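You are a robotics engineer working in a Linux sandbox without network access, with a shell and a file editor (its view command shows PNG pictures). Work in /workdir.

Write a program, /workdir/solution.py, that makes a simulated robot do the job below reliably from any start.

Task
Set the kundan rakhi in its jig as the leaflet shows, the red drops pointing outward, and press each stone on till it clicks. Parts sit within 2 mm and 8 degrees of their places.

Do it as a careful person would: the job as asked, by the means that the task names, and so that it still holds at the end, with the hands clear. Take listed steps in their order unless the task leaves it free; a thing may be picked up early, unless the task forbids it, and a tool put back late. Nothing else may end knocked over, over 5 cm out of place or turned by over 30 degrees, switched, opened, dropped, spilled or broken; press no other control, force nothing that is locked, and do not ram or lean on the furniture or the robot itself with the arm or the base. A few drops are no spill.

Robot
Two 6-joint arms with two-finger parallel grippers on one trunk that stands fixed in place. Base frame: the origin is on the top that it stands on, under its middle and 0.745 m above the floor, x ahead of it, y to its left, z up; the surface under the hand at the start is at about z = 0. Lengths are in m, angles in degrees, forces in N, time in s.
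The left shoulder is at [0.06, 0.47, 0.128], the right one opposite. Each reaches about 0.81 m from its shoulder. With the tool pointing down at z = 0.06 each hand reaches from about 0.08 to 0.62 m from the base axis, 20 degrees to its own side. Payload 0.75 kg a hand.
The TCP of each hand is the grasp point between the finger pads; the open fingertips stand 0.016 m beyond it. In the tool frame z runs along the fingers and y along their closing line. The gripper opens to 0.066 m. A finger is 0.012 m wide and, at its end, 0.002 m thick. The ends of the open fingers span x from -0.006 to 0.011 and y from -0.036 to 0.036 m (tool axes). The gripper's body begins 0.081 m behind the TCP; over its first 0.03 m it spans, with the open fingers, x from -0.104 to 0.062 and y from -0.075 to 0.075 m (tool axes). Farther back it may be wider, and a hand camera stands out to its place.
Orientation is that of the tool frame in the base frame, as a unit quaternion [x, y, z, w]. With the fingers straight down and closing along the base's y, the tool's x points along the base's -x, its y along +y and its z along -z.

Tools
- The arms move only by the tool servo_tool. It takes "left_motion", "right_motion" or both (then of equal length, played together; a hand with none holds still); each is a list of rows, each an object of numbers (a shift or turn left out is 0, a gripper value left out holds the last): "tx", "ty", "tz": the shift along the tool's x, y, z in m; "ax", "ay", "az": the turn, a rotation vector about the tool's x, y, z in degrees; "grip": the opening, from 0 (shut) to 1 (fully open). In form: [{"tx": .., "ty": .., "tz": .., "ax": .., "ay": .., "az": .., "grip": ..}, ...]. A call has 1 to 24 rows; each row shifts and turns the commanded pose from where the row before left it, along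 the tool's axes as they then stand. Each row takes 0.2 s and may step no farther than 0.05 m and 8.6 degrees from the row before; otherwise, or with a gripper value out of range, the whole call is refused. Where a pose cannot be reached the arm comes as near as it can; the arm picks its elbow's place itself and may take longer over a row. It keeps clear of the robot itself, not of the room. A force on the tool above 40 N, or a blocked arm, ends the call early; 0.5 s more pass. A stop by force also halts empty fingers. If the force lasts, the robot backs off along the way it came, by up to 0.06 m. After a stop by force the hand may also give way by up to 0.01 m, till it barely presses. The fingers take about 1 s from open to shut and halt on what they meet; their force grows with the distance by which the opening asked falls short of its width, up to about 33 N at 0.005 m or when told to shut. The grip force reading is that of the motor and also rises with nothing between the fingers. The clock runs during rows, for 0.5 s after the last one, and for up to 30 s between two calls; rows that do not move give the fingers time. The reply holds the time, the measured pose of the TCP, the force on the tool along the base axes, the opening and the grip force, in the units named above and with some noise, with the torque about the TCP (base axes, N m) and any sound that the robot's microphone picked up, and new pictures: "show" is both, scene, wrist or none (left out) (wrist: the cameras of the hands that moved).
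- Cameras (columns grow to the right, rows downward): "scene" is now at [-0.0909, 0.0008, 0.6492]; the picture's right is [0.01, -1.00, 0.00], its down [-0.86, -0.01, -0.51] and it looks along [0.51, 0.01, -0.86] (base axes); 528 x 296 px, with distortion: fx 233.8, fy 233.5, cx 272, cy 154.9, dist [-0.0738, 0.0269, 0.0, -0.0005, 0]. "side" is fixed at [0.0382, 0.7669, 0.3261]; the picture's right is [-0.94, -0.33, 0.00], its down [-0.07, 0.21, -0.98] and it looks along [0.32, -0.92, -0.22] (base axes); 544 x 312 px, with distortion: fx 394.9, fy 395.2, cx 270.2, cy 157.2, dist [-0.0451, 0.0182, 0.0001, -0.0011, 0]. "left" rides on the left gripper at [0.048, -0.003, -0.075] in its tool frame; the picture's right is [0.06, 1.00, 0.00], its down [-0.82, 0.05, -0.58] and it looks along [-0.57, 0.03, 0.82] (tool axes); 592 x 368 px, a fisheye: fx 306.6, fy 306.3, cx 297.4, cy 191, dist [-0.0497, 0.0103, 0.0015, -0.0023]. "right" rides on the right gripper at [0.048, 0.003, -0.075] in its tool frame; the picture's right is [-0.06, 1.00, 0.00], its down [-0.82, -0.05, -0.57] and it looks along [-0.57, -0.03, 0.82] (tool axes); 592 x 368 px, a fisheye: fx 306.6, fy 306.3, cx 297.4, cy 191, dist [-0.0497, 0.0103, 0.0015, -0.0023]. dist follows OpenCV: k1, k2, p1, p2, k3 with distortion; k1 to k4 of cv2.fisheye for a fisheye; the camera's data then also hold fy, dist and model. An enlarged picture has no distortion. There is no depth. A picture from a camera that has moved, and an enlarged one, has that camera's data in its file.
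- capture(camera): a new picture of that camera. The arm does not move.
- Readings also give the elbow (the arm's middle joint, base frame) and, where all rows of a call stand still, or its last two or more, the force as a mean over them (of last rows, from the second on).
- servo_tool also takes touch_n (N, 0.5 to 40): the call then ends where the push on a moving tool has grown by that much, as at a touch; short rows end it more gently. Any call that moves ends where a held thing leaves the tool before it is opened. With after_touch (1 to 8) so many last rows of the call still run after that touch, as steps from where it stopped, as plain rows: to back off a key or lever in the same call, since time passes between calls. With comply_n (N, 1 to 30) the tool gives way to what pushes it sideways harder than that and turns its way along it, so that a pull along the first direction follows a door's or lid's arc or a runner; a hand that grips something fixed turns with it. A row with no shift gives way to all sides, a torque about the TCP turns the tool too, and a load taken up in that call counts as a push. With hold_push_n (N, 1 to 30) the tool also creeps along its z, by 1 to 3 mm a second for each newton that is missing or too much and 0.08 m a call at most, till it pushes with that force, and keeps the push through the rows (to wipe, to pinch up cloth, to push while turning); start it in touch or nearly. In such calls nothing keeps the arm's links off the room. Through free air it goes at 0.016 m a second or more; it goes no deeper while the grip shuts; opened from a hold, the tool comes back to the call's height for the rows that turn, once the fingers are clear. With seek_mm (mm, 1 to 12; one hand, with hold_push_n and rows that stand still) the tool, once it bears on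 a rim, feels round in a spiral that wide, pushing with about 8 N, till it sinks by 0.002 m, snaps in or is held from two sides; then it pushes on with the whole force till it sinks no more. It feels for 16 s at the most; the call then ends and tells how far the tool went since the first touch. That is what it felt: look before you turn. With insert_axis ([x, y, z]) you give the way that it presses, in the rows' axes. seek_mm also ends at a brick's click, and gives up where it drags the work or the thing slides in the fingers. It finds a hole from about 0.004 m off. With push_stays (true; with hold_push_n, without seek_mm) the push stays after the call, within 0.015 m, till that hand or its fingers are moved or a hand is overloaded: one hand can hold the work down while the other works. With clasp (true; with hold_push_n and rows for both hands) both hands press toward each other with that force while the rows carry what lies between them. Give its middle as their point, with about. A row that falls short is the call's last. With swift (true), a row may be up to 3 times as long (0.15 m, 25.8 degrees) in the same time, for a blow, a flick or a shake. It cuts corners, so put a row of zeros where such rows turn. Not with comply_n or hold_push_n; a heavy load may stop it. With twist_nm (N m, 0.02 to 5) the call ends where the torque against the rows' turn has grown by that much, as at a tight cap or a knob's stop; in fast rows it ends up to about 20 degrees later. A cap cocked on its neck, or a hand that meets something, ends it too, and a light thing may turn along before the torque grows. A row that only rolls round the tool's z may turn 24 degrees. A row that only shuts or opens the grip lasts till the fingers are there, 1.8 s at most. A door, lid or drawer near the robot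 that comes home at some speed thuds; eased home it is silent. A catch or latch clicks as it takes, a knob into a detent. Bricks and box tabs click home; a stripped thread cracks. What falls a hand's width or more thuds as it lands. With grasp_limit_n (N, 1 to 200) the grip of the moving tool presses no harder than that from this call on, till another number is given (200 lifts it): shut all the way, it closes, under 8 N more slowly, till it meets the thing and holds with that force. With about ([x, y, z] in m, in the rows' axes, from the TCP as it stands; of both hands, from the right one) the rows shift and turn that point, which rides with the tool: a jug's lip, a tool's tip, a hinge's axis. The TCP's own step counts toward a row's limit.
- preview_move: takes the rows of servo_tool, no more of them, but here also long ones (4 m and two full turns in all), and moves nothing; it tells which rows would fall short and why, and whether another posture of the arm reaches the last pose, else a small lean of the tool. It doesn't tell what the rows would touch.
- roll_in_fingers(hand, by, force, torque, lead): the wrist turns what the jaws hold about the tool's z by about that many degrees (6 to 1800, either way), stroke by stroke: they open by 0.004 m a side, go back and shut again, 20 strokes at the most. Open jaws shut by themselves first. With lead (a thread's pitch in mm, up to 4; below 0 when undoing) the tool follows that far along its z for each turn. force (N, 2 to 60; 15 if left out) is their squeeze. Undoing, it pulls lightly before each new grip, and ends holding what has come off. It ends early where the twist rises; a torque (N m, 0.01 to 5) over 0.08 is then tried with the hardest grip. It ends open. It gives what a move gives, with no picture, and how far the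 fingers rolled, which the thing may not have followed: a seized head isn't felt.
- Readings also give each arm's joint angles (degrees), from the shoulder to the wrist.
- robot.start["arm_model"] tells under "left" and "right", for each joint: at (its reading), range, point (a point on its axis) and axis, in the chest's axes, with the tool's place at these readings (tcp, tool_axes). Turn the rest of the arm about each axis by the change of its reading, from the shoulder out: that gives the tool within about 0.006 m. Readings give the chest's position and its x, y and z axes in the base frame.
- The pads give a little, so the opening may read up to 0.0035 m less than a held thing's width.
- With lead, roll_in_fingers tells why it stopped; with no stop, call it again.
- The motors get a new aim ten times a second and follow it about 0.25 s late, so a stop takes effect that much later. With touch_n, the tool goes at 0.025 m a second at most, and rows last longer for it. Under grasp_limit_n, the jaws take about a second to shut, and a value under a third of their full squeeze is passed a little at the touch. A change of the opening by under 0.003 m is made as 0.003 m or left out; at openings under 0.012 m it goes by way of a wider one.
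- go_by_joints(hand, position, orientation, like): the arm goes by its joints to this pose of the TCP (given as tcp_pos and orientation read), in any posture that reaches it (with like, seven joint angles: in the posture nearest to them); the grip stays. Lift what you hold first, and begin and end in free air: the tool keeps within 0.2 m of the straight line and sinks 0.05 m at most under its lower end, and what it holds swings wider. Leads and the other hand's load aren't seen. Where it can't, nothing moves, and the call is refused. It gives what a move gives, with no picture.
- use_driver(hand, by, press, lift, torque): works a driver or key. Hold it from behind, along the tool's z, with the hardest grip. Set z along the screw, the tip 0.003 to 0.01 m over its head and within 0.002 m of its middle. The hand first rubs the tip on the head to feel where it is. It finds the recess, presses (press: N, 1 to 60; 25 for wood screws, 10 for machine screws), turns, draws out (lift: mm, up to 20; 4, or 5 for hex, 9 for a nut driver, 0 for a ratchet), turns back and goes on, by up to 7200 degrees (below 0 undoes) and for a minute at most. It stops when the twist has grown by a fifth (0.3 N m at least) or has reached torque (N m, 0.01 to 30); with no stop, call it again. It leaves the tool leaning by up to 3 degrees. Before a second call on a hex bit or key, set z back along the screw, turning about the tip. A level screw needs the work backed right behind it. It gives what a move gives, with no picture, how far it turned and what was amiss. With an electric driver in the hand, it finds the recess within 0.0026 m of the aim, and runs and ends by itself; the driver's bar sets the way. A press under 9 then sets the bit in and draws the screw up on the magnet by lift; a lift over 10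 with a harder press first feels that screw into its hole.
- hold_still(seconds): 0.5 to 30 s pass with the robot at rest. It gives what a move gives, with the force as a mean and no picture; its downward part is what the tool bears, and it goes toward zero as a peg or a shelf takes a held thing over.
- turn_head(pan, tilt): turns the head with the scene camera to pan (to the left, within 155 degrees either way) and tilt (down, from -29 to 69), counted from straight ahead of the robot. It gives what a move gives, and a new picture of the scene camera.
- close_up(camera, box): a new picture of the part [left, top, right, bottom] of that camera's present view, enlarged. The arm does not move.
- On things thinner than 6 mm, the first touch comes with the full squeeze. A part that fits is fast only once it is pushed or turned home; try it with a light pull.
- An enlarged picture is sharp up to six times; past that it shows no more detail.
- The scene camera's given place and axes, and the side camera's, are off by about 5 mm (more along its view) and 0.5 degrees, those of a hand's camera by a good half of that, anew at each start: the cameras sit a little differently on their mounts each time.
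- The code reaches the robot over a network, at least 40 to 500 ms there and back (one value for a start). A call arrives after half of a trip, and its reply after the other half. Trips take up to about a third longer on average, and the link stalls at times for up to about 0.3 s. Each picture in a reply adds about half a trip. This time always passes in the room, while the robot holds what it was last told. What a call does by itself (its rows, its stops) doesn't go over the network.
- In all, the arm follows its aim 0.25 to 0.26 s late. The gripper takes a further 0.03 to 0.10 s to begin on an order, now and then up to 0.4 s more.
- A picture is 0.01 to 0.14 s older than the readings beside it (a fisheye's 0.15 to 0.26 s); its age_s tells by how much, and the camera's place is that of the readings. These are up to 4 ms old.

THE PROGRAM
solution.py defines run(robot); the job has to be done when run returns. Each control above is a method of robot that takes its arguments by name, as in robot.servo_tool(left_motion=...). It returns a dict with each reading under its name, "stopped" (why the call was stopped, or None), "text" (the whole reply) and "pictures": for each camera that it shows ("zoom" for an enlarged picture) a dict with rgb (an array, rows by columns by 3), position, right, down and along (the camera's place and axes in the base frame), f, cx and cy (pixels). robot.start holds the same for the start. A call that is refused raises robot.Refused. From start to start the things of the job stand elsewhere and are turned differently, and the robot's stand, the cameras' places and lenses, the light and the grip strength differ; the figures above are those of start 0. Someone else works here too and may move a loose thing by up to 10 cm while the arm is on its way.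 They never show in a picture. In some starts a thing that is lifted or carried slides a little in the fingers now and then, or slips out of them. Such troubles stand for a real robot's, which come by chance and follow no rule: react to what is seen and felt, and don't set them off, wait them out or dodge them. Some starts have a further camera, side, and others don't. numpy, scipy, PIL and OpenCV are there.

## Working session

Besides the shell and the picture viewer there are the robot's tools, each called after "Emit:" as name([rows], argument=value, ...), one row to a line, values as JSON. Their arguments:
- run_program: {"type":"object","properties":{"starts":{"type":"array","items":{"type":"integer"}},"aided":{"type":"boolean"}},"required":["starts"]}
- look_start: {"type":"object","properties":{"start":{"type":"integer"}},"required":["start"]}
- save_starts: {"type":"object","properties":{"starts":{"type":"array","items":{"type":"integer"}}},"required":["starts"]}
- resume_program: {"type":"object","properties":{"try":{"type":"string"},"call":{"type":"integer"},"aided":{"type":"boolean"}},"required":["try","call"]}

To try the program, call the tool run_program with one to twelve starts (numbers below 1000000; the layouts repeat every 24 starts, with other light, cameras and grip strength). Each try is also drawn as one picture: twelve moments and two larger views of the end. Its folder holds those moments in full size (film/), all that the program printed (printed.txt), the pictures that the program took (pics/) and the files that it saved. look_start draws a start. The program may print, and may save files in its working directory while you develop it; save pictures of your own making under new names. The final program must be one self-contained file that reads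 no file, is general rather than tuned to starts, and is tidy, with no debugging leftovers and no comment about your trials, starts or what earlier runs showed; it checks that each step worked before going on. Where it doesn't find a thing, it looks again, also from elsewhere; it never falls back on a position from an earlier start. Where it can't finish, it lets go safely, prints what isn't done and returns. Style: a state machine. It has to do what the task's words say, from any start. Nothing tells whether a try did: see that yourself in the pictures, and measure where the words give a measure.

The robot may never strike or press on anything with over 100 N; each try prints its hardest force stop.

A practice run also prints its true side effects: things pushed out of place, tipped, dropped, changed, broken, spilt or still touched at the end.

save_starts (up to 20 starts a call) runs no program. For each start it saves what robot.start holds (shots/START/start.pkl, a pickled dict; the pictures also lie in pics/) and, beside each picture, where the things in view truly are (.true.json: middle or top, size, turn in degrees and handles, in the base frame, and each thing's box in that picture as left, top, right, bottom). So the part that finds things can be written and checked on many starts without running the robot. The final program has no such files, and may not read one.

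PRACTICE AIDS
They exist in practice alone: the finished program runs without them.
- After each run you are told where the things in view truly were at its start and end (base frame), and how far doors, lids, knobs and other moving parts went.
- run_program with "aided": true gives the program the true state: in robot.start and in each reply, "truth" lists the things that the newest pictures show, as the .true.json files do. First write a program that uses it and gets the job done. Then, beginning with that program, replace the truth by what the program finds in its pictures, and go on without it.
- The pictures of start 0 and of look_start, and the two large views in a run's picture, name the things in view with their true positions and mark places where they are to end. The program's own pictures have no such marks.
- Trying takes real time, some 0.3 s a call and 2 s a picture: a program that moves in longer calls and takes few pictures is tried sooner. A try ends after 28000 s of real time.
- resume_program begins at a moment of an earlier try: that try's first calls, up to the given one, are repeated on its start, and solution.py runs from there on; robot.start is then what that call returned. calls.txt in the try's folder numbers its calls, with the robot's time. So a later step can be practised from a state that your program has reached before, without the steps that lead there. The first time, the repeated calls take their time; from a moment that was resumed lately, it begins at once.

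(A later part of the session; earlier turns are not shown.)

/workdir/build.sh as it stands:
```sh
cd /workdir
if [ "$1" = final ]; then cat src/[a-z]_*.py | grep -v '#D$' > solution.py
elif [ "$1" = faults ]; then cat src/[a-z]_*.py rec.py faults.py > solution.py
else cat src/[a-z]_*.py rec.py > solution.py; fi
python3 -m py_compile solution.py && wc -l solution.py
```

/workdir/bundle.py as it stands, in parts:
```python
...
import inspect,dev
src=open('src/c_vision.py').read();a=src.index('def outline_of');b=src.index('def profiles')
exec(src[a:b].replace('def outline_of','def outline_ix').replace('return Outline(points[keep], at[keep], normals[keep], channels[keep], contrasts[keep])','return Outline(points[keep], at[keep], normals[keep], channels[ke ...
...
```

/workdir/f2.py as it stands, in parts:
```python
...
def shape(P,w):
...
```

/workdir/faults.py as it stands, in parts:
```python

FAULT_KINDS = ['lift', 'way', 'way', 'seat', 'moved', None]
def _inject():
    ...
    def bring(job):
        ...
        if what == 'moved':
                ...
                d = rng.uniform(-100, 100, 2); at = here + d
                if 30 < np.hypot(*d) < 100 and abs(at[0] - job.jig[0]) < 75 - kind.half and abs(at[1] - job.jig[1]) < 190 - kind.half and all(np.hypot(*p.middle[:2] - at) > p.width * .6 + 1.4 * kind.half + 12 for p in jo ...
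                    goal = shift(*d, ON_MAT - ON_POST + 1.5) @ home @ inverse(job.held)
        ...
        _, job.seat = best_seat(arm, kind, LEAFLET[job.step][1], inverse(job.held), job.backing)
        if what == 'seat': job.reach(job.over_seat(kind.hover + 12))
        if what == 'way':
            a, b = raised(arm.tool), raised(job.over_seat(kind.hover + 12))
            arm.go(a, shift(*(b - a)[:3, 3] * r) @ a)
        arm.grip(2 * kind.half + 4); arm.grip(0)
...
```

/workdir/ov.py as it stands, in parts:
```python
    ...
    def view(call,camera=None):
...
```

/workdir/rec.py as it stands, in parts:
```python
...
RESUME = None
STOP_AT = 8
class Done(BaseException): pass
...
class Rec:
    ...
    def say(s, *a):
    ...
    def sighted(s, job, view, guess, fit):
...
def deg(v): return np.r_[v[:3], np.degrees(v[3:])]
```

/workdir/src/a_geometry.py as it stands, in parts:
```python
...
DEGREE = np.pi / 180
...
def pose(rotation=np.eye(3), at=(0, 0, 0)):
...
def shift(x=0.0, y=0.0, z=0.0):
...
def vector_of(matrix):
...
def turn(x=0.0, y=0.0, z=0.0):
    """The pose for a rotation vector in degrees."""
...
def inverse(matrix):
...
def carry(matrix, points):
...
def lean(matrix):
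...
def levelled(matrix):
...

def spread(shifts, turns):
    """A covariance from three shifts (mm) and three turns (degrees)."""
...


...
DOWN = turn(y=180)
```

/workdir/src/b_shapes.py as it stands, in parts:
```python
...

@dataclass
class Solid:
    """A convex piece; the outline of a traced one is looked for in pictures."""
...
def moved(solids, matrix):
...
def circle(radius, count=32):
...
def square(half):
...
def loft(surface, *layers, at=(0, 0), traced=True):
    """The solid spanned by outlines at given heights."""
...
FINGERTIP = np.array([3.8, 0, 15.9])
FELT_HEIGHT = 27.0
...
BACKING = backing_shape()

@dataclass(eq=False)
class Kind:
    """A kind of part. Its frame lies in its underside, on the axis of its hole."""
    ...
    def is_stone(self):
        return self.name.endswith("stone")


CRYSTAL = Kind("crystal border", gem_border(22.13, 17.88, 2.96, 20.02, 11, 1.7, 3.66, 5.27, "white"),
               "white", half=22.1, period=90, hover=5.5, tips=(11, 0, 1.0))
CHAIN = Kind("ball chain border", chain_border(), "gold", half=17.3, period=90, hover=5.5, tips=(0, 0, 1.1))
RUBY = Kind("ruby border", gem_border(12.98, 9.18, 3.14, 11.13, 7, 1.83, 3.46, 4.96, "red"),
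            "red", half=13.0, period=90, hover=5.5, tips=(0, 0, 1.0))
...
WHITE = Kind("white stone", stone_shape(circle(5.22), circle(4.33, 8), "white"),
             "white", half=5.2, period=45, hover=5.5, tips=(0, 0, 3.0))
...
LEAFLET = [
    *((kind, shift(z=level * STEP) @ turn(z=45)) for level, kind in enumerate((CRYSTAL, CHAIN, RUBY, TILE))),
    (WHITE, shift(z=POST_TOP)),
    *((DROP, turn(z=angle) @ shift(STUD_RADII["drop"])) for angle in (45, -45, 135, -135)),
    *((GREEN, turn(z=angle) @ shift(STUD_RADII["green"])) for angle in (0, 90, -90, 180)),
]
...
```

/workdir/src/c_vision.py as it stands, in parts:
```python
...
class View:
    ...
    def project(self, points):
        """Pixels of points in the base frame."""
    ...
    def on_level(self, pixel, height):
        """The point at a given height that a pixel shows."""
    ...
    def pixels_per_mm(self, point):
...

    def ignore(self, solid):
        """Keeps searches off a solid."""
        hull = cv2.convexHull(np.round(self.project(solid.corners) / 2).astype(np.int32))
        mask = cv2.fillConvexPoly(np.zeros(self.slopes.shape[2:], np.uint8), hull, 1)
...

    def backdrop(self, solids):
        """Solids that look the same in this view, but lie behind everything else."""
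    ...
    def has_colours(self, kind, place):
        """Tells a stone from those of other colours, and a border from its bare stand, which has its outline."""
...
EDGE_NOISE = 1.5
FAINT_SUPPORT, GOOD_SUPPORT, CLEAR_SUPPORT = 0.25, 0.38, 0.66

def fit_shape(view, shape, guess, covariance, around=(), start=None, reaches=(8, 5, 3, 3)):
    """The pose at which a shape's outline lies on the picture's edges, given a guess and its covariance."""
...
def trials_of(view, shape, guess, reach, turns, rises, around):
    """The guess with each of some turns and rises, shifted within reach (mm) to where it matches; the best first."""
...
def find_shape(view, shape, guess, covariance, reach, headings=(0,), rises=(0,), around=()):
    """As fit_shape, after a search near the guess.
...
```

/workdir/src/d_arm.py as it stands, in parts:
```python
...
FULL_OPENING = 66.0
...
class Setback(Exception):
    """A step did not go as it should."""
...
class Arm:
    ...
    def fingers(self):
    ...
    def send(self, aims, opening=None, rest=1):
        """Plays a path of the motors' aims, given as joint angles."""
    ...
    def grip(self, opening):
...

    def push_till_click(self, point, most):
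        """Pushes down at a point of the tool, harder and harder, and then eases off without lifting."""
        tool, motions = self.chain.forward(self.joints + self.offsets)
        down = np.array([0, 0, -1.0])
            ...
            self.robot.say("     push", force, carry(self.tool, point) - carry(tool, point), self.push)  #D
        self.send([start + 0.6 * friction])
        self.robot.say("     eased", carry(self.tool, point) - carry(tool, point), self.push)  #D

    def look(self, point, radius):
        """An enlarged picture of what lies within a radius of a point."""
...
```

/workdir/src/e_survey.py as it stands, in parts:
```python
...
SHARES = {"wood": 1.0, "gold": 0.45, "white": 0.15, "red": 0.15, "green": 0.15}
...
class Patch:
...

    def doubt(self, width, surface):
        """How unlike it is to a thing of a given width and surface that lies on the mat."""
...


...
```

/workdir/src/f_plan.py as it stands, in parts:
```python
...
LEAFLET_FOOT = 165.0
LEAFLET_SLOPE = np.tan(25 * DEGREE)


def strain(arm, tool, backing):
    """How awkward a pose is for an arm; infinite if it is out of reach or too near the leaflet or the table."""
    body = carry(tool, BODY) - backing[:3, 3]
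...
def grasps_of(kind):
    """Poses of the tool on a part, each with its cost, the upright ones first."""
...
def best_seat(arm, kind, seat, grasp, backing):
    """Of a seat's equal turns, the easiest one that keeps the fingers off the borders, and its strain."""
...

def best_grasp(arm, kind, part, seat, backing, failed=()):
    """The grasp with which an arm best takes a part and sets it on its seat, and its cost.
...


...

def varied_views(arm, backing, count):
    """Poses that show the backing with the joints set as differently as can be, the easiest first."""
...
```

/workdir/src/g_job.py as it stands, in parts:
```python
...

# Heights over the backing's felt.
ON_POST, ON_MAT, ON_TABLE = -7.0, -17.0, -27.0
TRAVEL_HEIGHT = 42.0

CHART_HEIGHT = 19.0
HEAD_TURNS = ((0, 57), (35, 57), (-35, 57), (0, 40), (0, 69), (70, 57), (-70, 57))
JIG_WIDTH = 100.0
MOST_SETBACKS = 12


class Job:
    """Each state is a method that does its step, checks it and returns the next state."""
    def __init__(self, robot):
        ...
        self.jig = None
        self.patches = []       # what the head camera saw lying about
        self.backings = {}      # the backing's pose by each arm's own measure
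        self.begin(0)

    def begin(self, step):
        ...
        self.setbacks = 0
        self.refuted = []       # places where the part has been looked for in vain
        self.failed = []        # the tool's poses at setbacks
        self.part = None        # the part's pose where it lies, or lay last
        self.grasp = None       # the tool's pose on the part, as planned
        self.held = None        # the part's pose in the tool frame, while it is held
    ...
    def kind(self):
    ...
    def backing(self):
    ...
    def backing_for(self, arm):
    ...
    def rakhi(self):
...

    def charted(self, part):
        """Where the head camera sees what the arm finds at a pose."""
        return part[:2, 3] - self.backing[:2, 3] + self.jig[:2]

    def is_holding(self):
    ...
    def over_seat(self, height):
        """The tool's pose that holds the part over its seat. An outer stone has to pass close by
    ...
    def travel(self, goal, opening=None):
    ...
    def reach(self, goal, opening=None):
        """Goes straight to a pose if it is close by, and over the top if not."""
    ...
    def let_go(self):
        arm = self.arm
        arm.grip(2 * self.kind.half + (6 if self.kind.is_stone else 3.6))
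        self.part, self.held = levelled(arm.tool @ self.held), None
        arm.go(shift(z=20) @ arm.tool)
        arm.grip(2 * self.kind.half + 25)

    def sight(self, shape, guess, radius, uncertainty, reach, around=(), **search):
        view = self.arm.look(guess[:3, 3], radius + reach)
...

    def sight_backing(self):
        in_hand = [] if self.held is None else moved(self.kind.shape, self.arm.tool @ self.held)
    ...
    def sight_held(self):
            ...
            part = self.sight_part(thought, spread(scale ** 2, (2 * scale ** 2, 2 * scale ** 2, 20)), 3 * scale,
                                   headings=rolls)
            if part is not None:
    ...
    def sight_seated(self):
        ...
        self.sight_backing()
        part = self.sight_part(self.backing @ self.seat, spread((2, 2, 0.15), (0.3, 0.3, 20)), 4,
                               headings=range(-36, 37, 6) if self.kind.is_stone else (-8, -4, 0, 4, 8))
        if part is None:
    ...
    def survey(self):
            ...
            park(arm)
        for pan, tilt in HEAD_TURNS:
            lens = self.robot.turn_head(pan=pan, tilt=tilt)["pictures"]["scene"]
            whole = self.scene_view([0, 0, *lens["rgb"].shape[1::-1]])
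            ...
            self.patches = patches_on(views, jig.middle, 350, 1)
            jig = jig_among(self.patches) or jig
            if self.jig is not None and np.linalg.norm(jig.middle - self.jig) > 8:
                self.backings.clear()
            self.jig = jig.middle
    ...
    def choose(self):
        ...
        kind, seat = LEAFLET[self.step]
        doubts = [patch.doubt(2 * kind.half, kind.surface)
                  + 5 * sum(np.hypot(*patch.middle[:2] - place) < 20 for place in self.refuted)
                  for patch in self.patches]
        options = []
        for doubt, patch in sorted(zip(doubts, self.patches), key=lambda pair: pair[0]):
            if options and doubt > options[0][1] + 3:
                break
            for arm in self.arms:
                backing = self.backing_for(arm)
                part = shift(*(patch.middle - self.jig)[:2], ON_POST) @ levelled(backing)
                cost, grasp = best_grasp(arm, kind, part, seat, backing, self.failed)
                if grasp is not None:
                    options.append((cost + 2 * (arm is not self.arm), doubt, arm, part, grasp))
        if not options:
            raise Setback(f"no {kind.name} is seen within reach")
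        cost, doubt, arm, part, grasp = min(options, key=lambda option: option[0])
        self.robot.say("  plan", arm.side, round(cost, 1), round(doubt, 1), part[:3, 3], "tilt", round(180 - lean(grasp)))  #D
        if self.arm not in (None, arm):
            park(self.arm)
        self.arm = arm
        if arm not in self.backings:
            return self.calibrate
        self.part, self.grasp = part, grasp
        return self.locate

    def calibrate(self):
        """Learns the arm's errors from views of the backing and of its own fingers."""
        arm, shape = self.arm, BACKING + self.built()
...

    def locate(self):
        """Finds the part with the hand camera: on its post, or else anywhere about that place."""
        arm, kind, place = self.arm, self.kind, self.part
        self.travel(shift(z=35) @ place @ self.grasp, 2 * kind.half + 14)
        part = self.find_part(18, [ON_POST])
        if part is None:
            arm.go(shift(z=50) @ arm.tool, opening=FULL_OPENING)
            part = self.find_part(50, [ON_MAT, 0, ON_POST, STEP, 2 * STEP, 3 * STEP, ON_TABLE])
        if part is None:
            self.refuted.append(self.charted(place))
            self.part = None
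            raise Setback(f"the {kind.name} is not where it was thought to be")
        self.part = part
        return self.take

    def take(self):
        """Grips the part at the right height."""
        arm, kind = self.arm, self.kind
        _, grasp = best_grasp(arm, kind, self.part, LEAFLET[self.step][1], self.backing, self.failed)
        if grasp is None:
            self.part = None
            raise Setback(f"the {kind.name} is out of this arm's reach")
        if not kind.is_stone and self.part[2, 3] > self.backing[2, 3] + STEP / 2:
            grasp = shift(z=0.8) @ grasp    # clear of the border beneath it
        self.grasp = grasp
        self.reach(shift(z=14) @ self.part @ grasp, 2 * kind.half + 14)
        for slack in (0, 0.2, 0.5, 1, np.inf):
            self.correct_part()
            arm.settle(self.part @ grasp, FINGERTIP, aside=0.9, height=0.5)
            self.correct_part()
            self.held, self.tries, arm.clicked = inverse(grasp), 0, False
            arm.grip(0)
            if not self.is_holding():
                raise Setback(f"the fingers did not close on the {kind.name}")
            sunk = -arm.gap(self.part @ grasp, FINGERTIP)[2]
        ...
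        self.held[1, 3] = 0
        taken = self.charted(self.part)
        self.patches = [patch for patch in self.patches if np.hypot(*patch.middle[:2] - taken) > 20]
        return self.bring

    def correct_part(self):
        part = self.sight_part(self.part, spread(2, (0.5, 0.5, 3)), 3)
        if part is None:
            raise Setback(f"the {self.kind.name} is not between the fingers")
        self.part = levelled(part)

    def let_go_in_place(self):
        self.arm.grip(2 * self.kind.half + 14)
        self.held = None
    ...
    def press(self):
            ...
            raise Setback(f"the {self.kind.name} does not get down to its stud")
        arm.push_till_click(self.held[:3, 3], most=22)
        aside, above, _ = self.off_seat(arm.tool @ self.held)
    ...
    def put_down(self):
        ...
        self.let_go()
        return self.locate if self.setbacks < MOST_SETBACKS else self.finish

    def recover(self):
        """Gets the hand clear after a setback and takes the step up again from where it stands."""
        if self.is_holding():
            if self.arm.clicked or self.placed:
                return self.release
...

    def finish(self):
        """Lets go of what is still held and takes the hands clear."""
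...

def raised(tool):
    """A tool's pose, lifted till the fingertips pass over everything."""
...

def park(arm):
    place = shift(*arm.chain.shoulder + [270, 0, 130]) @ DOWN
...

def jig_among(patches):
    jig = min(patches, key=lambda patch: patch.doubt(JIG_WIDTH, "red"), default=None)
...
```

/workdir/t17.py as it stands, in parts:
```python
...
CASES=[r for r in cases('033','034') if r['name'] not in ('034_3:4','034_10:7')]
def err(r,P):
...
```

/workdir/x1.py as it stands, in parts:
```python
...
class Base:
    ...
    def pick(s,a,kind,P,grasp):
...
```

View /workdir/pics/lost.png

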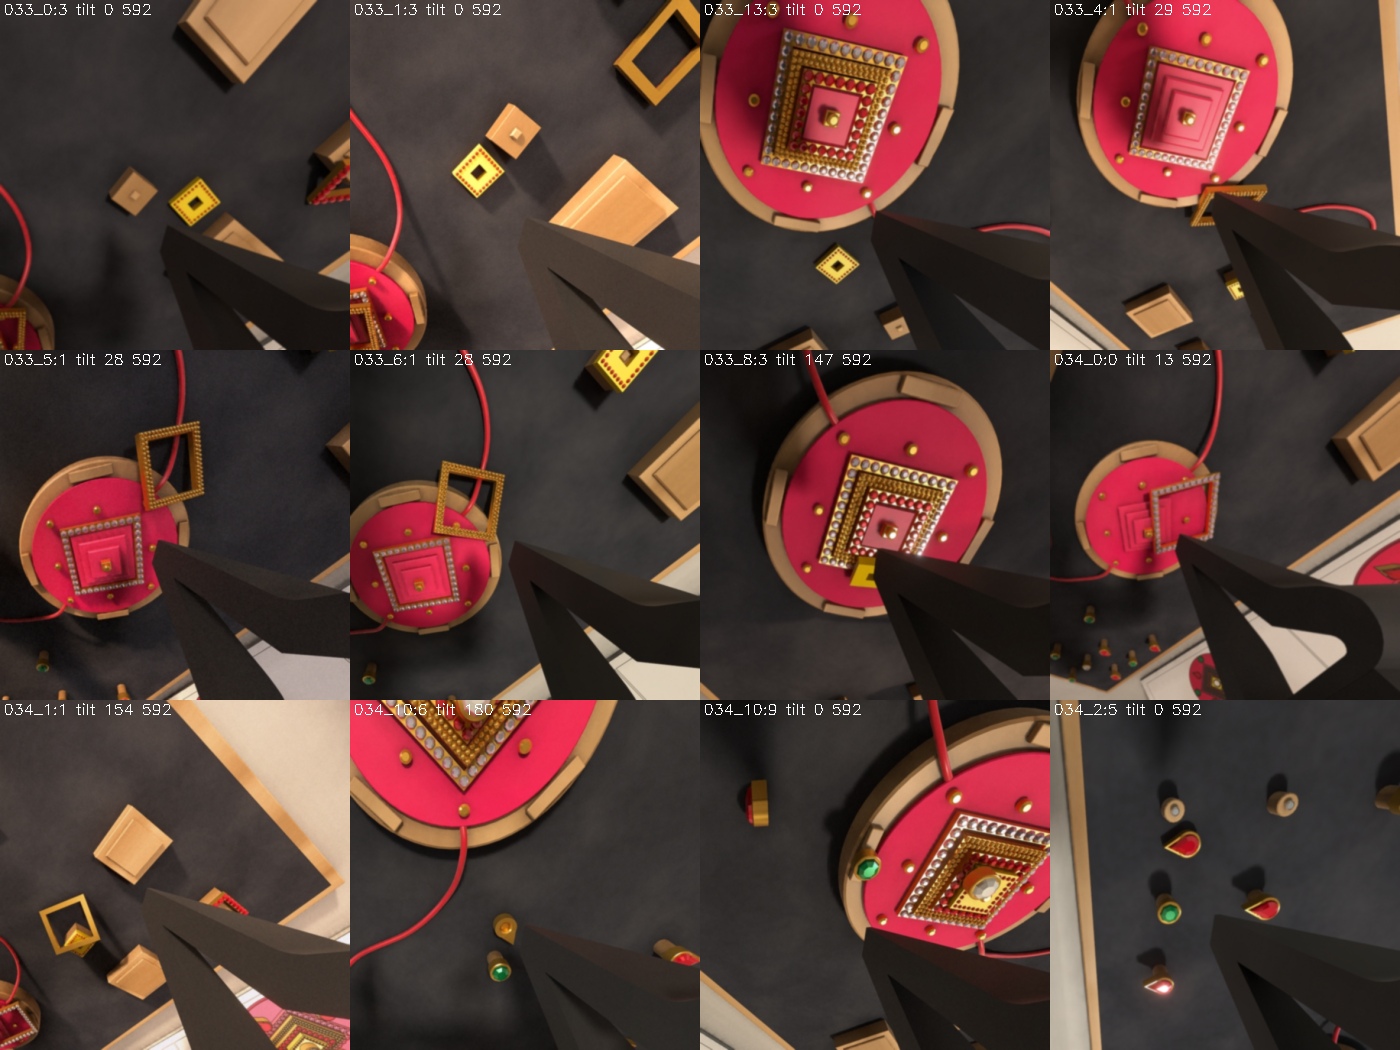

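```bash
cd /workdir && sed -i 's/^STOP_AT = 8/STOP_AT = 99/' rec.py && python3 - <<'E'
def edit(name,*pairs):
    s=open(name).read()
    for a,b in pairs:
        assert s.count(a)==1,(name,a,s.count(a))
        s=s.replace(a,b)
    open(name,'w').write(s)
open('ed.py','w').write('''def edit(name,*pairs):
    name='/workdir/src/'+name if '/' not in name else name
    s=open(name).read()
    for a,b in pairs:
        assert s.count(a)==1,(name,a,s.count(a))
        s=s.replace(a,b)
    open(name,'w').write(s)
def between(name,a,b,new):
    name='/workdir/src/'+name if '/' not in name else name
    s=open(name).read();assert s.count(a)==1,(a,s.count(a));i=s.index(a);j=s.index(b,i)
    open(name,'w').write(s[:i]+new+s[j:])
''')
open('src/c_vision.py','a').write('''

def fallen_poses(view, kind, point, reach, around):
    """How a part might lie face up within reach of a point, the likeliest first. A border may lean on something."""
    leans = [(0, 0)] if kind.is_stone else [(0, 0), *circle(15, 6), *circle(29, 10)]
    turns = [turn(*tilt) @ turn(z=angle) for tilt, angle in product(leans, kind.headings)]
    return trials_of(view, kind.shape, shift(*point), reach, turns, (-10, 0, 10), around)


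def find_fallen(view, kind, point, around, behind):
    """As fit_shape, for a part that has fallen close to a point."""
    fits = []
    for trial in fallen_poses(view, kind, point, 12, around)[:3]:
        for step in (6, 3):
            nudges = [turn(x, y, z / 2) for x, y, z in product((-step, 0, step), repeat=3)
                      if x == y == 0 or not kind.is_stone]
            trial = trials_of(view, kind.shape, trial, 3, nudges, (-0.7 * step, 0, 0.7 * step), around)[0]
        fits.append(fit_shape(view, kind.shape, trial, spread(4, 6), [*around, *view.backdrop(behind)]))
    return max(fits, key=lambda fit: fit.merit)
''')
edit('src/b_shapes.py',('''        return self.name.endswith("stone")
''','''        return self.name.endswith("stone")

    @property
    def headings(self):
        """Turns that lie close enough together for a search."""
        return range(0, self.period, 15 if self.is_stone else 6)
'''))
E
cat > t20.py <<'E'
from t17 import *
def one(i):
    r=CASES[i];kind=r['kind'];s=f"{r['name']:9s} {r['t']['tilt']:3d}";t=time.time()
    for mask in (1,0):
        if mask and not r['built']: continue
        v,fing,place=r['get'](0)
        for b in r['built'] if mask else []: v.ignore(b)
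        places=[]
        for P in fallen_poses(v,kind,place,55,fing):
            if all(np.linalg.norm(v.project(P[:3,3])-v.project(q))>12*v.pixels_per_mm(q) for q in places): places.append(P[:3,3])
        ok=[k for k,q in enumerate(places) if np.linalg.norm(v.project(q+[0,0,3])-v.project(r['true']+[0,0,3]))/v.pixels_per_mm(place)<8]
        v,fing,place=r['get'](2)
        for b in r['built'] if mask else []: v.ignore(b)
        f=find_fallen(v,kind,v.on_level(v.project(place),r['backing'][2,3]-5),fing,moved(BACKING,r['backing'])+r['built'])
        s+=f" | mask {mask} rank {ok[:1]} {np.round(err(r,f.pose),1)} lean {lean(f.pose):.0f} sup {f.support:.2f} {f.edges} {'' if v.has_colours(kind,f.pose) else 'NOCOL'}"
    print(s,'%.0fs'%(time.time()-t),flush=True)
if __name__=='__main__':
    with Pool(2) as p: p.map(one,[i for i,r in enumerate(CASES) if r['kind'].is_stone or r['built']],1)
E
timeout 570 python3 t20.py
```

```text
033_1:1     2 | mask 1 rank [1] [-0.1 -1.3 -0.8] lean 2 sup 0.75 334  | mask 0 rank [0] [-0.1 -1.3 -0.8] lean 2 sup 0.74 327  123s
033_0:1    15 | mask 1 rank [0] [1.1 0.4 0.4] lean 16 sup 0.86 444  | mask 0 rank [0] [1.1 0.4 0.4] lean 16 sup 0.86 445  137s
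033_10:3   14 | mask 1 rank [0] [ 1.4 -1.1  0.4] lean 14 sup 0.94 405  | mask 0 rank [0] [ 1.4 -1.1  0.4] lean 14 sup 0.94 408  54s
033_11:3    0 | mask 1 rank [0] [ 1.  -0.8  1. ] lean 1 sup 0.93 472  | mask 0 rank [3] [ 1.  -0.8  1. ] lean 1 sup 0.93 472  60s
033_13:3    0 | mask 1 rank [0] [-0.5  0.1  0.7] lean 0 sup 0.95 501  | mask 0 rank [0] [-0.5  0.1  0.7] lean 0 sup 0.95 501  58s
033_2:3     0 | mask 1 rank [23] [ 2.1 -5.7 -6.3] lean 10 sup 0.36 87  | mask 0 rank [0] [ 0.  -0.7  0.1] lean 1 sup 0.90 248  54s
033_3:3    32 | mask 1 rank [8] [-0.4 -0.2  0.2] lean 32 sup 0.95 361  | mask 0 rank [7] [-0.4 -0.2  0.2] lean 32 sup 0.95 362  64s
033_4:1    29 | mask 1 rank [0] [-0.2  0.4  0.1] lean 29 sup 0.61 323  | mask 0 rank [0] [-0.2  0.4  0.1] lean 29 sup 0.61 323  129s
033_5:1    28 | mask 1 rank [0] [-0.6 -0.6 -0.1] lean 28 sup 0.79 479  | mask 0 rank [0] [-0.6 -0.6 -0.1] lean 28 sup 0.79 479  115s
033_8:3   147 | mask 1 rank [4] [ 12.9   3.7 -19.6] lean 23 sup 0.15 42  | mask 0 rank [1] [ 4.1  1.  -5.6] lean 28 sup 0.26 81  76s
033_6:1    28 | mask 1 rank [0] [-0.2  1.6  0.4] lean 34 sup 0.52 299  | mask 0 rank [0] [-0.2  1.6  0.4] lean 34 sup 0.52 299  142s
034_10:4    0 | mask 1 rank [] [ 24.5  27.5 -33.3] lean 1 sup 0.25 15  | mask 0 rank [0] [  5.8  15.1 -23. ] lean 2 sup 0.23 19 NOCOL 1s
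034_10:5    0 | mask 0 rank [0] [1.5 0.8 0.2] lean 0 sup 0.76 179  2s
034_10:6  180 | mask 1 rank [3] [0.6 0.6 3.2] lean 1 sup 0.56 133 NOCOL | mask 0 rank [] [0.6 0.6 3.2] lean 1 sup 0.56 133 NOCOL 5s
034_10:8    0 | mask 0 rank [1] [1.6 1.4 0. ] lean 0 sup 0.87 161  2s
034_10:9    0 | mask 1 rank [0] [ 0.5  0.1 -0.3] lean 1 sup 0.62 90  | mask 0 rank [0] [ 0.5  0.1 -0.3] lean 1 sup 0.62 90  1s
034_10:10 180 | mask 0 rank [] [1.3 1.1 2.7] lean 1 sup 0.55 79 NOCOL 1s
034_2:4     0 | mask 1 rank [0] [-0.5  0.   0.4] lean 0 sup 0.92 147  | mask 0 rank [0] [-0.5  0.   0.4] lean 0 sup 0.92 147  1s
034_2:5     0 | mask 0 rank [0] [-3.  -1.5  0.2] lean 0 sup 0.92 197  2s
034_2:6     0 | mask 1 rank [0] [-0.2 -0.7  0.2] lean 1 sup 0.57 112  | mask 0 rank [0] [-0.2 -0.7  0.2] lean 1 sup 0.57 112  3s
034_2:7    90 | mask 0 rank [1] [-6.1 -0.4  2.4] lean 3 sup 0.20 41 NOCOL 1s
034_2:8   180 | mask 0 rank [2] [-1.  -0.9  3.4] lean 1 sup 0.55 122 NOCOL 2s
034_2:9     0 | mask 1 rank [0] [-0.3 -0.6  0.6] lean 0 sup 0.66 115  | mask 0 rank [0] [-0.3 -0.6  0.6] lean 0 sup 0.66 115  1s
033_9:2   180 | mask 1 rank [0] [ 1.2 -2.2 -0.1] lean 3 sup 0.36 217  | mask 0 rank [1] [ 1.2 -2.2 -0.1] lean 3 sup 0.36 217  55s
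034_2:10    0 | mask 0 rank [0] [-3.  -0.8 -0.6] lean 1 sup 0.80 144  1s
034_3:5     0 | mask 0 rank [0] [0.1 0.  0.7] lean 0 sup 0.88 197  4s
034_3:6     0 | mask 1 rank [0] [-0.3 -0.2  0.4] lean 0 sup 0.76 161  | mask 0 rank [0] [-0.3 -0.2  0.4] lean 0 sup 0.76 161  7s
034_3:7     0 | mask 0 rank [0] [ 0.1 -0.4  1.1] lean 0 sup 0.91 201  4s
034_3:9     0 | mask 1 rank [0] [ 0.6 -0.7 -0.4] lean 1 sup 0.75 131  | mask 0 rank [0] [ 0.6 -0.7 -0.4] lean 1 sup 0.75 131  2s
034_3:8     0 | mask 0 rank [0] [0.3 0.1 1. ] lean 0 sup 0.88 174  3s
034_3:10    0 | mask 0 rank [0] [ 0.5 -1.   0.9] lean 1 sup 0.82 151  1s
```

```bash
cd /workdir && python3 - <<'E'
from ed import *
edit('d_arm.py',
('''    def push_till_click(self, point, most):
        """Pushes down at a point of the tool, harder and harder, and then eases off without lifting."""
''','''    def push_till_click(self, point, most, opening=None):
        """Pushes down at a point of the tool, harder and harder, and then eases off.
        The arm may spring up as it does, so after a click the fingers open at the same time."""
'''),
('''        self.send([start + 0.6 * friction])
''','''        self.send([start + 0.6 * friction], opening if self.clicked else None)
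'''))
between('f_plan.py','def best_grasp(','def varied_views(','''class Relief:
    """The heights of some solids that stand on a floor, millimetre by millimetre."""

    HALF = 1000

    def __init__(self, floor, solids):
        self.heights = np.full((2 * self.HALF,) * 2, floor, np.float32)
        for solid in sorted(solids, key=lambda solid: solid.top):
            cv2.fillConvexPoly(self.heights, cv2.convexHull(self.cells(solid.corners)), max(solid.top, floor))

    def cells(self, points):
        return np.round(points[:, :2] + self.HALF).astype(np.int32)

    def clearance(self, tool, width):
        """How far the ends of the fingers stay above it while they close to a width."""
        points = [(FINGERTIP[0] + across * (5 + 0.27 * up), side * (width / 2 + out * (7 + 0.45 * up) + 0.5),
                   FINGERTIP[2] - up)
                  for across, side, out, up in product((-1, 0, 1), (-1, 1), (0, 0.5, 1), (0, 6, 12))]
        points = carry(tool, points)
        x, y = self.cells(points).T
        return points[:, 2] - self.heights[y, x]


def best_grasp(arm, kind, part, seat, backing, failed, relief=None):
    """The grasp with which an arm best takes a part and sets it on its seat, and its cost.
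    Grasps cost more if they are like those that have failed, or if something is in the fingers' way."""
    best = np.inf, None
    for cost, grasp in grasps_of(kind):
        cost += 3 * sum(np.linalg.norm(vector_of(inverse(tool) @ part @ grasp)[3:]) < 10 * DEGREE for tool in failed)
        if relief:
            cost += 2 * np.clip(-relief.clearance(part @ grasp, 2 * kind.half), 0, 3).sum()
        if cost < best[0]:
            cost += strain(arm, part @ grasp, backing)
        if cost < best[0]:
            cost += best_seat(arm, kind, seat, grasp, backing)[0]
        if cost < best[0]:
            best = cost, grasp
    return best


def facing(arm, point, rotation, distance, clear=8):
    """The tool's pose at which its camera sees a point from a distance, some way clear of the fingertips."""
    ray = FINGERTIP + [clear, 0, 0] - arm.mount[:3, 3]
    return shift(*point) @ rotation @ shift(*-arm.mount[:3, 3] - ray * distance / np.linalg.norm(ray))


def raised(tool):
    """A tool's pose, lifted till the fingertips pass over everything."""
    lowest = carry(tool, FINGERTIP + [[0, 35, 0], [0, -35, 0]])[:, 2].min()
    return shift(z=max(FELT_HEIGHT + TRAVEL_HEIGHT - lowest, 0)) @ tool


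def view_from(arm, side, point, backing, distance, clear):
    """An easy pose that shows a point, from about a given side."""
    options = []
    for yaw, tilt in product(range(-173, 180, 30), [(0, 0), *circle(18, 4)]):
        tool = raised(facing(arm, point, turn(z=side + yaw) @ DOWN @ turn(*tilt), distance, clear))
        options.append((strain(arm, tool, backing) + (yaw / 90) ** 2 + np.hypot(*tilt) / 6, tool))
    cost, tool = min(options, key=lambda option: option[0])
    return tool if cost < np.inf else None


''')
edit('f_plan.py',('''LEAFLET_SLOPE = np.tan(25 * DEGREE)
''','''LEAFLET_SLOPE = np.tan(25 * DEGREE)

# Heights over the backing's felt.
ON_STAND, ON_MAT, TRAVEL_HEIGHT = -7.0, -17.0, 42.0
'''))
between('g_job.py','def raised(tool):','def park(arm):','')
edit('g_job.py',
('''# Heights over the backing's felt.
ON_POST, ON_MAT, ON_TABLE = -7.0, -17.0, -27.0
TRAVEL_HEIGHT = 42.0

''',''),
('''        self.patches = []       # what the head camera saw lying about
''','''        self.stands = []        # what the head camera first saw standing about
        self.patches = []       # what it saw last, less the parts that have been picked since
'''),
('''        self.refuted = []       # places where the part has been looked for in vain
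        self.failed = []        # the tool's poses at setbacks
        self.part = None        # the part's pose where it lies, or lay last
''','''        self.picks = []         # the patches that have been taken for the part
        self.spots = []         # where it is still to be looked for, and from which side
        self.failed = []        # the tool's poses at setbacks
        self.part = None        # the part's pose where it lies, or lay last
        self.fallen = False     # whether that may be anywhere but flat on its stand
'''),
('''    def charted(self, part):
        """Where the head camera sees what the arm finds at a pose."""
        return part[:2, 3] - self.backing[:2, 3] + self.jig[:2]
''','''    def place_of(self, patch, arm):
        """The pose, by an arm's own measure, of a part on its stand that the head camera has seen."""
        return shift(*(patch.middle - self.jig)[:2], ON_STAND) @ levelled(self.backing_for(arm))

    def relief(self):
        """What stands around the part."""
        stands = [solid for patch in self.stands for solid in moved(
            [loft("wood", (square(patch.width / 2 - 1), -1))], self.place_of(patch, self.arm))]
        floor = min(solid.corners[:, 2].min() for solid in moved(self.kind.shape, self.part))
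        return Relief(floor, stands + self.rakhi())
'''),
('''        arm.grip(2 * self.kind.half + (6 if self.kind.is_stone else 3.6))
        self.part, self.held = levelled(arm.tool @ self.held), None
''','''        if arm.width < 2 * self.kind.half + 3:
            arm.grip(self.kind.loose)
        self.part, self.held = levelled(arm.tool @ self.held), None
'''))
between('g_job.py','    def sight(self, shape','    def sight_backing(self):','''    def sight(self, shape, guess, radius, uncertainty, reach, around=(), behind=(), **search):
        view = self.arm.look(guess[:3, 3], radius + reach)
        fit = find_shape(view, shape, guess, uncertainty, reach,
                         around=[*self.arm.fingers(), *around, *view.backdrop(behind)], **search)
        self.robot.sighted(self, view, guess, fit)  #D
        return view, fit

    def sight_part(self, guess, uncertainty, reach, **search):
        """The part's pose close to a guess, or None. A picture tells distance poorly, so the guess has a say."""
        view, fit = self.sight(self.kind.shape, guess, self.kind.radius, uncertainty, reach, **search)
        ray = guess[:3, 3] - view.camera[:3, 3]
        nearer = ray * (ray @ (guess - fit.pose)[:3, 3]) / (ray @ ray)
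        nearer *= min(0.5, 0.8 / max(np.linalg.norm(nearer), 1e-6))
        return shift(*nearer) @ fit.pose if fit.support > GOOD_SUPPORT else None

    def look_for_part(self, point, side, distance, clear, reach):
        """A view of a point's surroundings in which the other stones are left out, or None if it is out of reach."""
        arm = self.arm
        tool = view_from(arm, side, point, self.backing, distance, clear)
        if tool is None:
            return None
        self.travel(tool, FULL_OPENING)
        view = arm.look(point, self.kind.radius + reach)
        if self.kind.is_stone:
            places = [self.backing @ seat for kind, seat in LEAFLET[:self.step] if kind.is_stone]
            places += [self.place_of(patch, arm) for patch in self.patches if patch.width < 20 and patch.has_gem]
            for place in places:
                view.ignore(carry(place, WHITE.shape[0].corners))
        return view

    def find_part(self, spot, side):
        """The pose of the part, if it lies face up near a spot. A look from high up tells where to look closely."""
        arm, kind = self.arm, self.kind
        view = self.look_for_part(spot, side, distance=210, clear=23, reach=SEARCH_REACH)
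        places = []
        for trial in fallen_poses(view, kind, spot, SEARCH_REACH, arm.fingers()) if view else []:
            if all(np.hypot(*(trial[:3, 3] - place)[:2]) > 12 for place in places):
                places.append(view.on_level(view.project(trial[:3, 3]), spot[2]))
        for place in places[:3]:
            view = self.look_for_part(place, side, distance=150, clear=15, reach=12)
            fit = view and find_fallen(view, kind, place, arm.fingers(), self.rakhi())
            if fit: self.robot.sighted(self, view, shift(*place), fit)  #D
            if fit and fit.support > FAIR_SUPPORT and view.has_colours(kind, fit.pose):
                return at_rest(fit.pose)
        return None

''')
edit('g_job.py',
('''                                   headings=rolls)''','''                                   behind=self.rakhi(), headings=rolls)'''),
('''        part = self.sight_part(self.backing @ self.seat, spread((2, 2, 0.15), (0.3, 0.3, 20)), 4,
''','''        part = self.sight_part(self.backing @ self.seat, spread((2, 2, 0.15), (0.3, 0.3, 20)), 4, around=self.rakhi(),
'''),
('''            jig = jig_among(self.patches) or jig
''','''            jig = jig_among(self.patches) or jig
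            self.stands = self.stands or [patch for patch in self.patches if patch is not jig]
'''))
between('g_job.py','        doubts = [patch.doubt(','    def calibrate(self):','''        doubts = [patch.doubt(2 * kind.half, kind.surface)
                  + 5 * sum(np.linalg.norm(patch.middle - pick.middle) < 20 for pick in self.picks)
                  for patch in self.patches]
        options = []
        for doubt, patch in sorted(zip(doubts, self.patches), key=lambda pair: pair[0]):
            if doubt > (options[0][1] + 3 if options else MOST_DOUBT):
                break
            for arm in self.arms:
                cost, grasp = best_grasp(arm, kind, self.place_of(patch, arm), seat, self.backing_for(arm), self.failed)
                if grasp is not None:
                    options.append((cost + 2 * (arm is not self.arm), doubt, arm, patch, grasp))
        if not options:
            raise Setback(f"no {kind.name} is seen within reach")
        cost, doubt, arm, patch, grasp = min(options, key=lambda option: option[0])  #D
        self.robot.say("  plan", arm.side, round(cost, 1), round(doubt, 1), patch.middle, "tilt", round(180 - lean(grasp)))  #D
        *_, arm, patch, self.grasp = min(options, key=lambda option: option[0])
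        if self.arm not in (None, arm):
            park(self.arm)
        self.arm = arm
        if arm not in self.backings:
            return self.calibrate
        self.patches.remove(patch)
        self.picks.append(patch)
        self.part, self.fallen = self.place_of(patch, arm), False
        return self.locate

''')
between('g_job.py','    def locate(self):','        self.grasp = grasp\n        self.reach','''    def locate(self):
        """Finds the part on its stand with the hand camera."""
        kind = self.kind
        self.travel(shift(z=35) @ self.part @ self.grasp, 2 * kind.half + 14)
        view, fit = self.sight(kind.shape, self.part, kind.radius, spread((18, 18, 1), (0.5, 0.5, 90)), 18,
                               headings=kind.headings)
        if fit.support < GOOD_SUPPORT or not view.has_colours(kind, fit.pose):
            raise Setback(f"the {kind.name} is not on its stand")
        self.part = levelled(fit.pose)
        return self.take

    def search(self):
        """Looks for a part that has fallen or been moved, spot by spot."""
        self.part, self.fallen = self.find_part(*self.spots.pop(0)), True
        if self.part is not None:
            self.spots.clear()
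            return self.take
        if self.spots:
            return self.search
        raise Setback(f"the {self.kind.name} is not found along its way")

    def take(self):
        """Grips the part at the right height."""
        arm, kind = self.arm, self.kind
        relief = self.relief() if self.fallen else None
        _, grasp = best_grasp(arm, kind, self.part, LEAFLET[self.step][1], self.backing, self.failed, relief)
        if grasp is None:
            self.part = None
            raise Setback(f"the {kind.name} is out of this arm's reach")
        if relief:
            clearance = relief.clearance(self.part @ grasp, 2 * kind.half).min()
            self.robot.say("   fallen", deg(vector_of(inverse(self.backing) @ self.part)), "lean", round(lean(self.part)), "cost", round(_, 1), "clearance", round(clearance, 1), "tilt", round(180 - lean(grasp)))  #D
            grasp = shift(z=0.8 if -2 < clearance < 0 else 0) @ grasp
''')
between('g_job.py','        taken = self.charted(self.part)','    def let_go_in_place','''        return self.bring

    def correct_part(self):
        scale = 2 if self.fallen else 1
        part = self.sight_part(self.part, spread(2, (0.5, 0.5, 3)) * scale ** 2, 3 * scale, behind=self.rakhi())
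        if part is None:
            raise Setback(f"the {self.kind.name} is not between the fingers")
        self.part = at_rest(part) if self.fallen else levelled(part)

''')
edit('g_job.py',
('''        arm.push_till_click(self.held[:3, 3], most=22)''','''        arm.push_till_click(self.held[:3, 3], most=22, opening=self.kind.loose)'''),
('''        return self.locate if self.setbacks < MOST_SETBACKS else self.finish''','''        self.fallen = True
        return self.take if self.setbacks < MOST_SETBACKS else self.finish'''),
('''MOST_SETBACKS = 12
''','''SEARCH_REACH = 55.0
MOST_DOUBT = 14
MOST_SETBACKS = 12
'''))
between('g_job.py','''        if self.is_holding():
            if self.arm.clicked''','    def finish(self):','''        if self.held is not None and (self.arm.clicked or self.placed):
            return self.release
        if self.is_holding():
            return self.bring if self.tries < 4 else self.put_down
        if self.held is not None:
            self.let_go()
        if self.placed:
            return self.inspect
        if self.part is not None:
            home = self.place_of(self.picks[-1], self.arm)
            self.spots, self.part = spots_along(self.part, home, self.backing), None
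        return self.search if self.spots else self.survey

''')
edit('g_job.py',('''def jig_among(patches):''','''def spots_along(lost, home, backing):
    """Where a part may lie that was lost between its stand and the backing, each from two sides, the nearest first."""
    way = np.linspace(home[:2, 3], backing[:2, 3], int(np.hypot(*(backing - home)[:2, 3]) / (1.5 * SEARCH_REACH)) + 2)
    spots = sorted([lost[:2, 3], *way], key=lambda spot: np.hypot(*spot - lost[:2, 3]))
    return [(np.r_[spot, home[2, 3]], side) for side in (0, 180) for spot in spots]


def jig_among(patches):'''))
edit('b_shapes.py',('''    @property
    def headings(self):''','''    @property
    def radius(self):
        """That of a view that holds it."""
        return 1.5 * self.half + 3

    @property
    def loose(self):
        """The opening that lets it go without brushing its neighbours."""
        return 2 * self.half + (6 if self.is_stone else 3.6)

    @property
    def headings(self):'''))
edit('a_geometry.py',('''def spread(shifts, turns):''','''def at_rest(matrix):
    """A measured pose, levelled unless it clearly leans."""
    return matrix if lean(matrix) > 3.5 else levelled(matrix)


def spread(shifts, turns):'''))
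edit('c_vision.py',('''FAINT_SUPPORT, GOOD_SUPPORT, CLEAR_SUPPORT = 0.25, 0.38, 0.66''','''FAINT_SUPPORT, GOOD_SUPPORT, FAIR_SUPPORT, CLEAR_SUPPORT = 0.25, 0.38, 0.5, 0.66'''),
('''    def ignore(self, solid):
        """Keeps searches off a solid."""
        hull = cv2.convexHull(np.round(self.project(solid.corners) / 2).astype(np.int32))''','''    def ignore(self, corners):
        """Keeps searches off a solid."""
        hull = cv2.convexHull(np.round(self.project(corners) / 2).astype(np.int32))'''))
edit('e_survey.py',('''@dataclass
class Patch:''','''@dataclass(eq=False)
class Patch:'''),('''    def doubt(self, width, surface):''','''    @property
    def has_gem(self):
        return any(self.shares[gem] > SHARES[gem] for gem in ("red", "green"))

    def doubt(self, width, surface):'''))
E
sed -i 's/FAIR_SUPPORT/TMP_SUP/g; s/GOOD_SUPPORT/FAIR_SUPPORT/g; s/TMP_SUP/GOOD_SUPPORT/g' src/*.py
grep -n "ON_POST\|ON_TABLE\|refuted\|charted" src/*.py faults.py; grep -h plan runs/03[026]*/notes.txt | awk '{print $6}' | sort -n | uniq -c | tail -12; grep -h "locate/find_part" runs/03[026]*/notes.txt | awk '{print $(NF-1)}' | sort -n | head -20 | xargs
```

```text
faults.py:17:            rng = np.random.default_rng(seed); home = job.part; here = job.charted(home)
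faults.py:21:                    goal = shift(*d, ON_MAT - ON_POST + 1.5) @ home @ inverse(job.held)
      2 1.8
      3 2.0
      1 2.1
      2 2.2
      8 2.5
      1 3.0
      2 3.3
      2 3.4
      2 3.9
      2 4.0
      1 4.1
      2 4.7
```

```bash
cd /workdir && python3 - <<'E'
from ed import *
edit('/workdir/faults.py',('here = job.charted(home)','here = home[:2, 3] - job.backing[:2, 3] + job.jig[:2]'),('ON_POST','ON_STAND'),('for p in job.patches)','for p in job.stands + job.patches)'),
("['lift', 'way', 'way', 'seat', 'moved', None]","['lift', 'way', 'way', 'way', 'near', 'near', 'seat', 'seat', 'moved']"),
("""        if what == 'seat': job.reach(job.over_seat(kind.hover + 12))
        if what == 'way':
            a, b = raised(arm.tool), raised(job.over_seat(kind.hover + 12))
""","""        if what == 'seat': job.reach(shift(*np.random.default_rng(seed).uniform(-4, 4, 2)) @ job.over_seat(kind.hover + 12 * r))
        if what in ('way', 'near'):
            a, b = raised(arm.tool), raised(job.over_seat(kind.hover + 12))
            if what == 'near': r = 1 - r * (40 + kind.half) / np.linalg.norm((b - a)[:2, 3])
"""))
open('faults.py','a').write('''
def _skip_flipped():
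    original = Job.search
    def search(job):
        n = len(job.robot.log); kind = job.kind
        state = original(job)
        key = {'white stone': 'round stone', 'green stone': 'round stone', 'red drop stone': 'drop stone'}.get(kind.name, kind.name)
        known = job.__dict__.setdefault('flipped', [])
        for l in job.robot.log[n:]:
            for t in l[2].get('truth') or []:
                if t['name'] == key and not kind.is_stone: job.robot.say('TRUTH', t['centre'], t.get('tilt'))
                if state.__name__ != 'take' and t['name'] == key and t.get('tilt', 0) > 60 and all(np.linalg.norm(np.array(t['centre']) - k) > 0.004 for k in known):
                    known.append(np.array(t['centre'])); print('FLIPPED', job.step + 1); job.robot.say('FLIPPED')
                    job.begin(job.step + 1); return job.choose
        return state
    Job.search = search
_skip_flipped()
''')
edit('g_job.py',('''        for pan, tilt in HEAD_TURNS:
''','''        for pan, tilt in np.roll(HEAD_TURNS, -(self.setbacks // 3), 0).tolist():
'''))
E
sh build.sh faults; grep -h "locate" runs/032_start139/notes.txt | head -4
```

```text
1696 solution.py
[34 82s] locate 0 crystal border
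[36 87s]    locate [-1.24  1.89 -0.21 -0.09 -0.3   0.04] 0.73 447
[71 134s] locate 1 ball chain border
[73 140s]    locate [-3.09 -0.13  0.11  0.08 -0.25  0.09] 0.86 243
```

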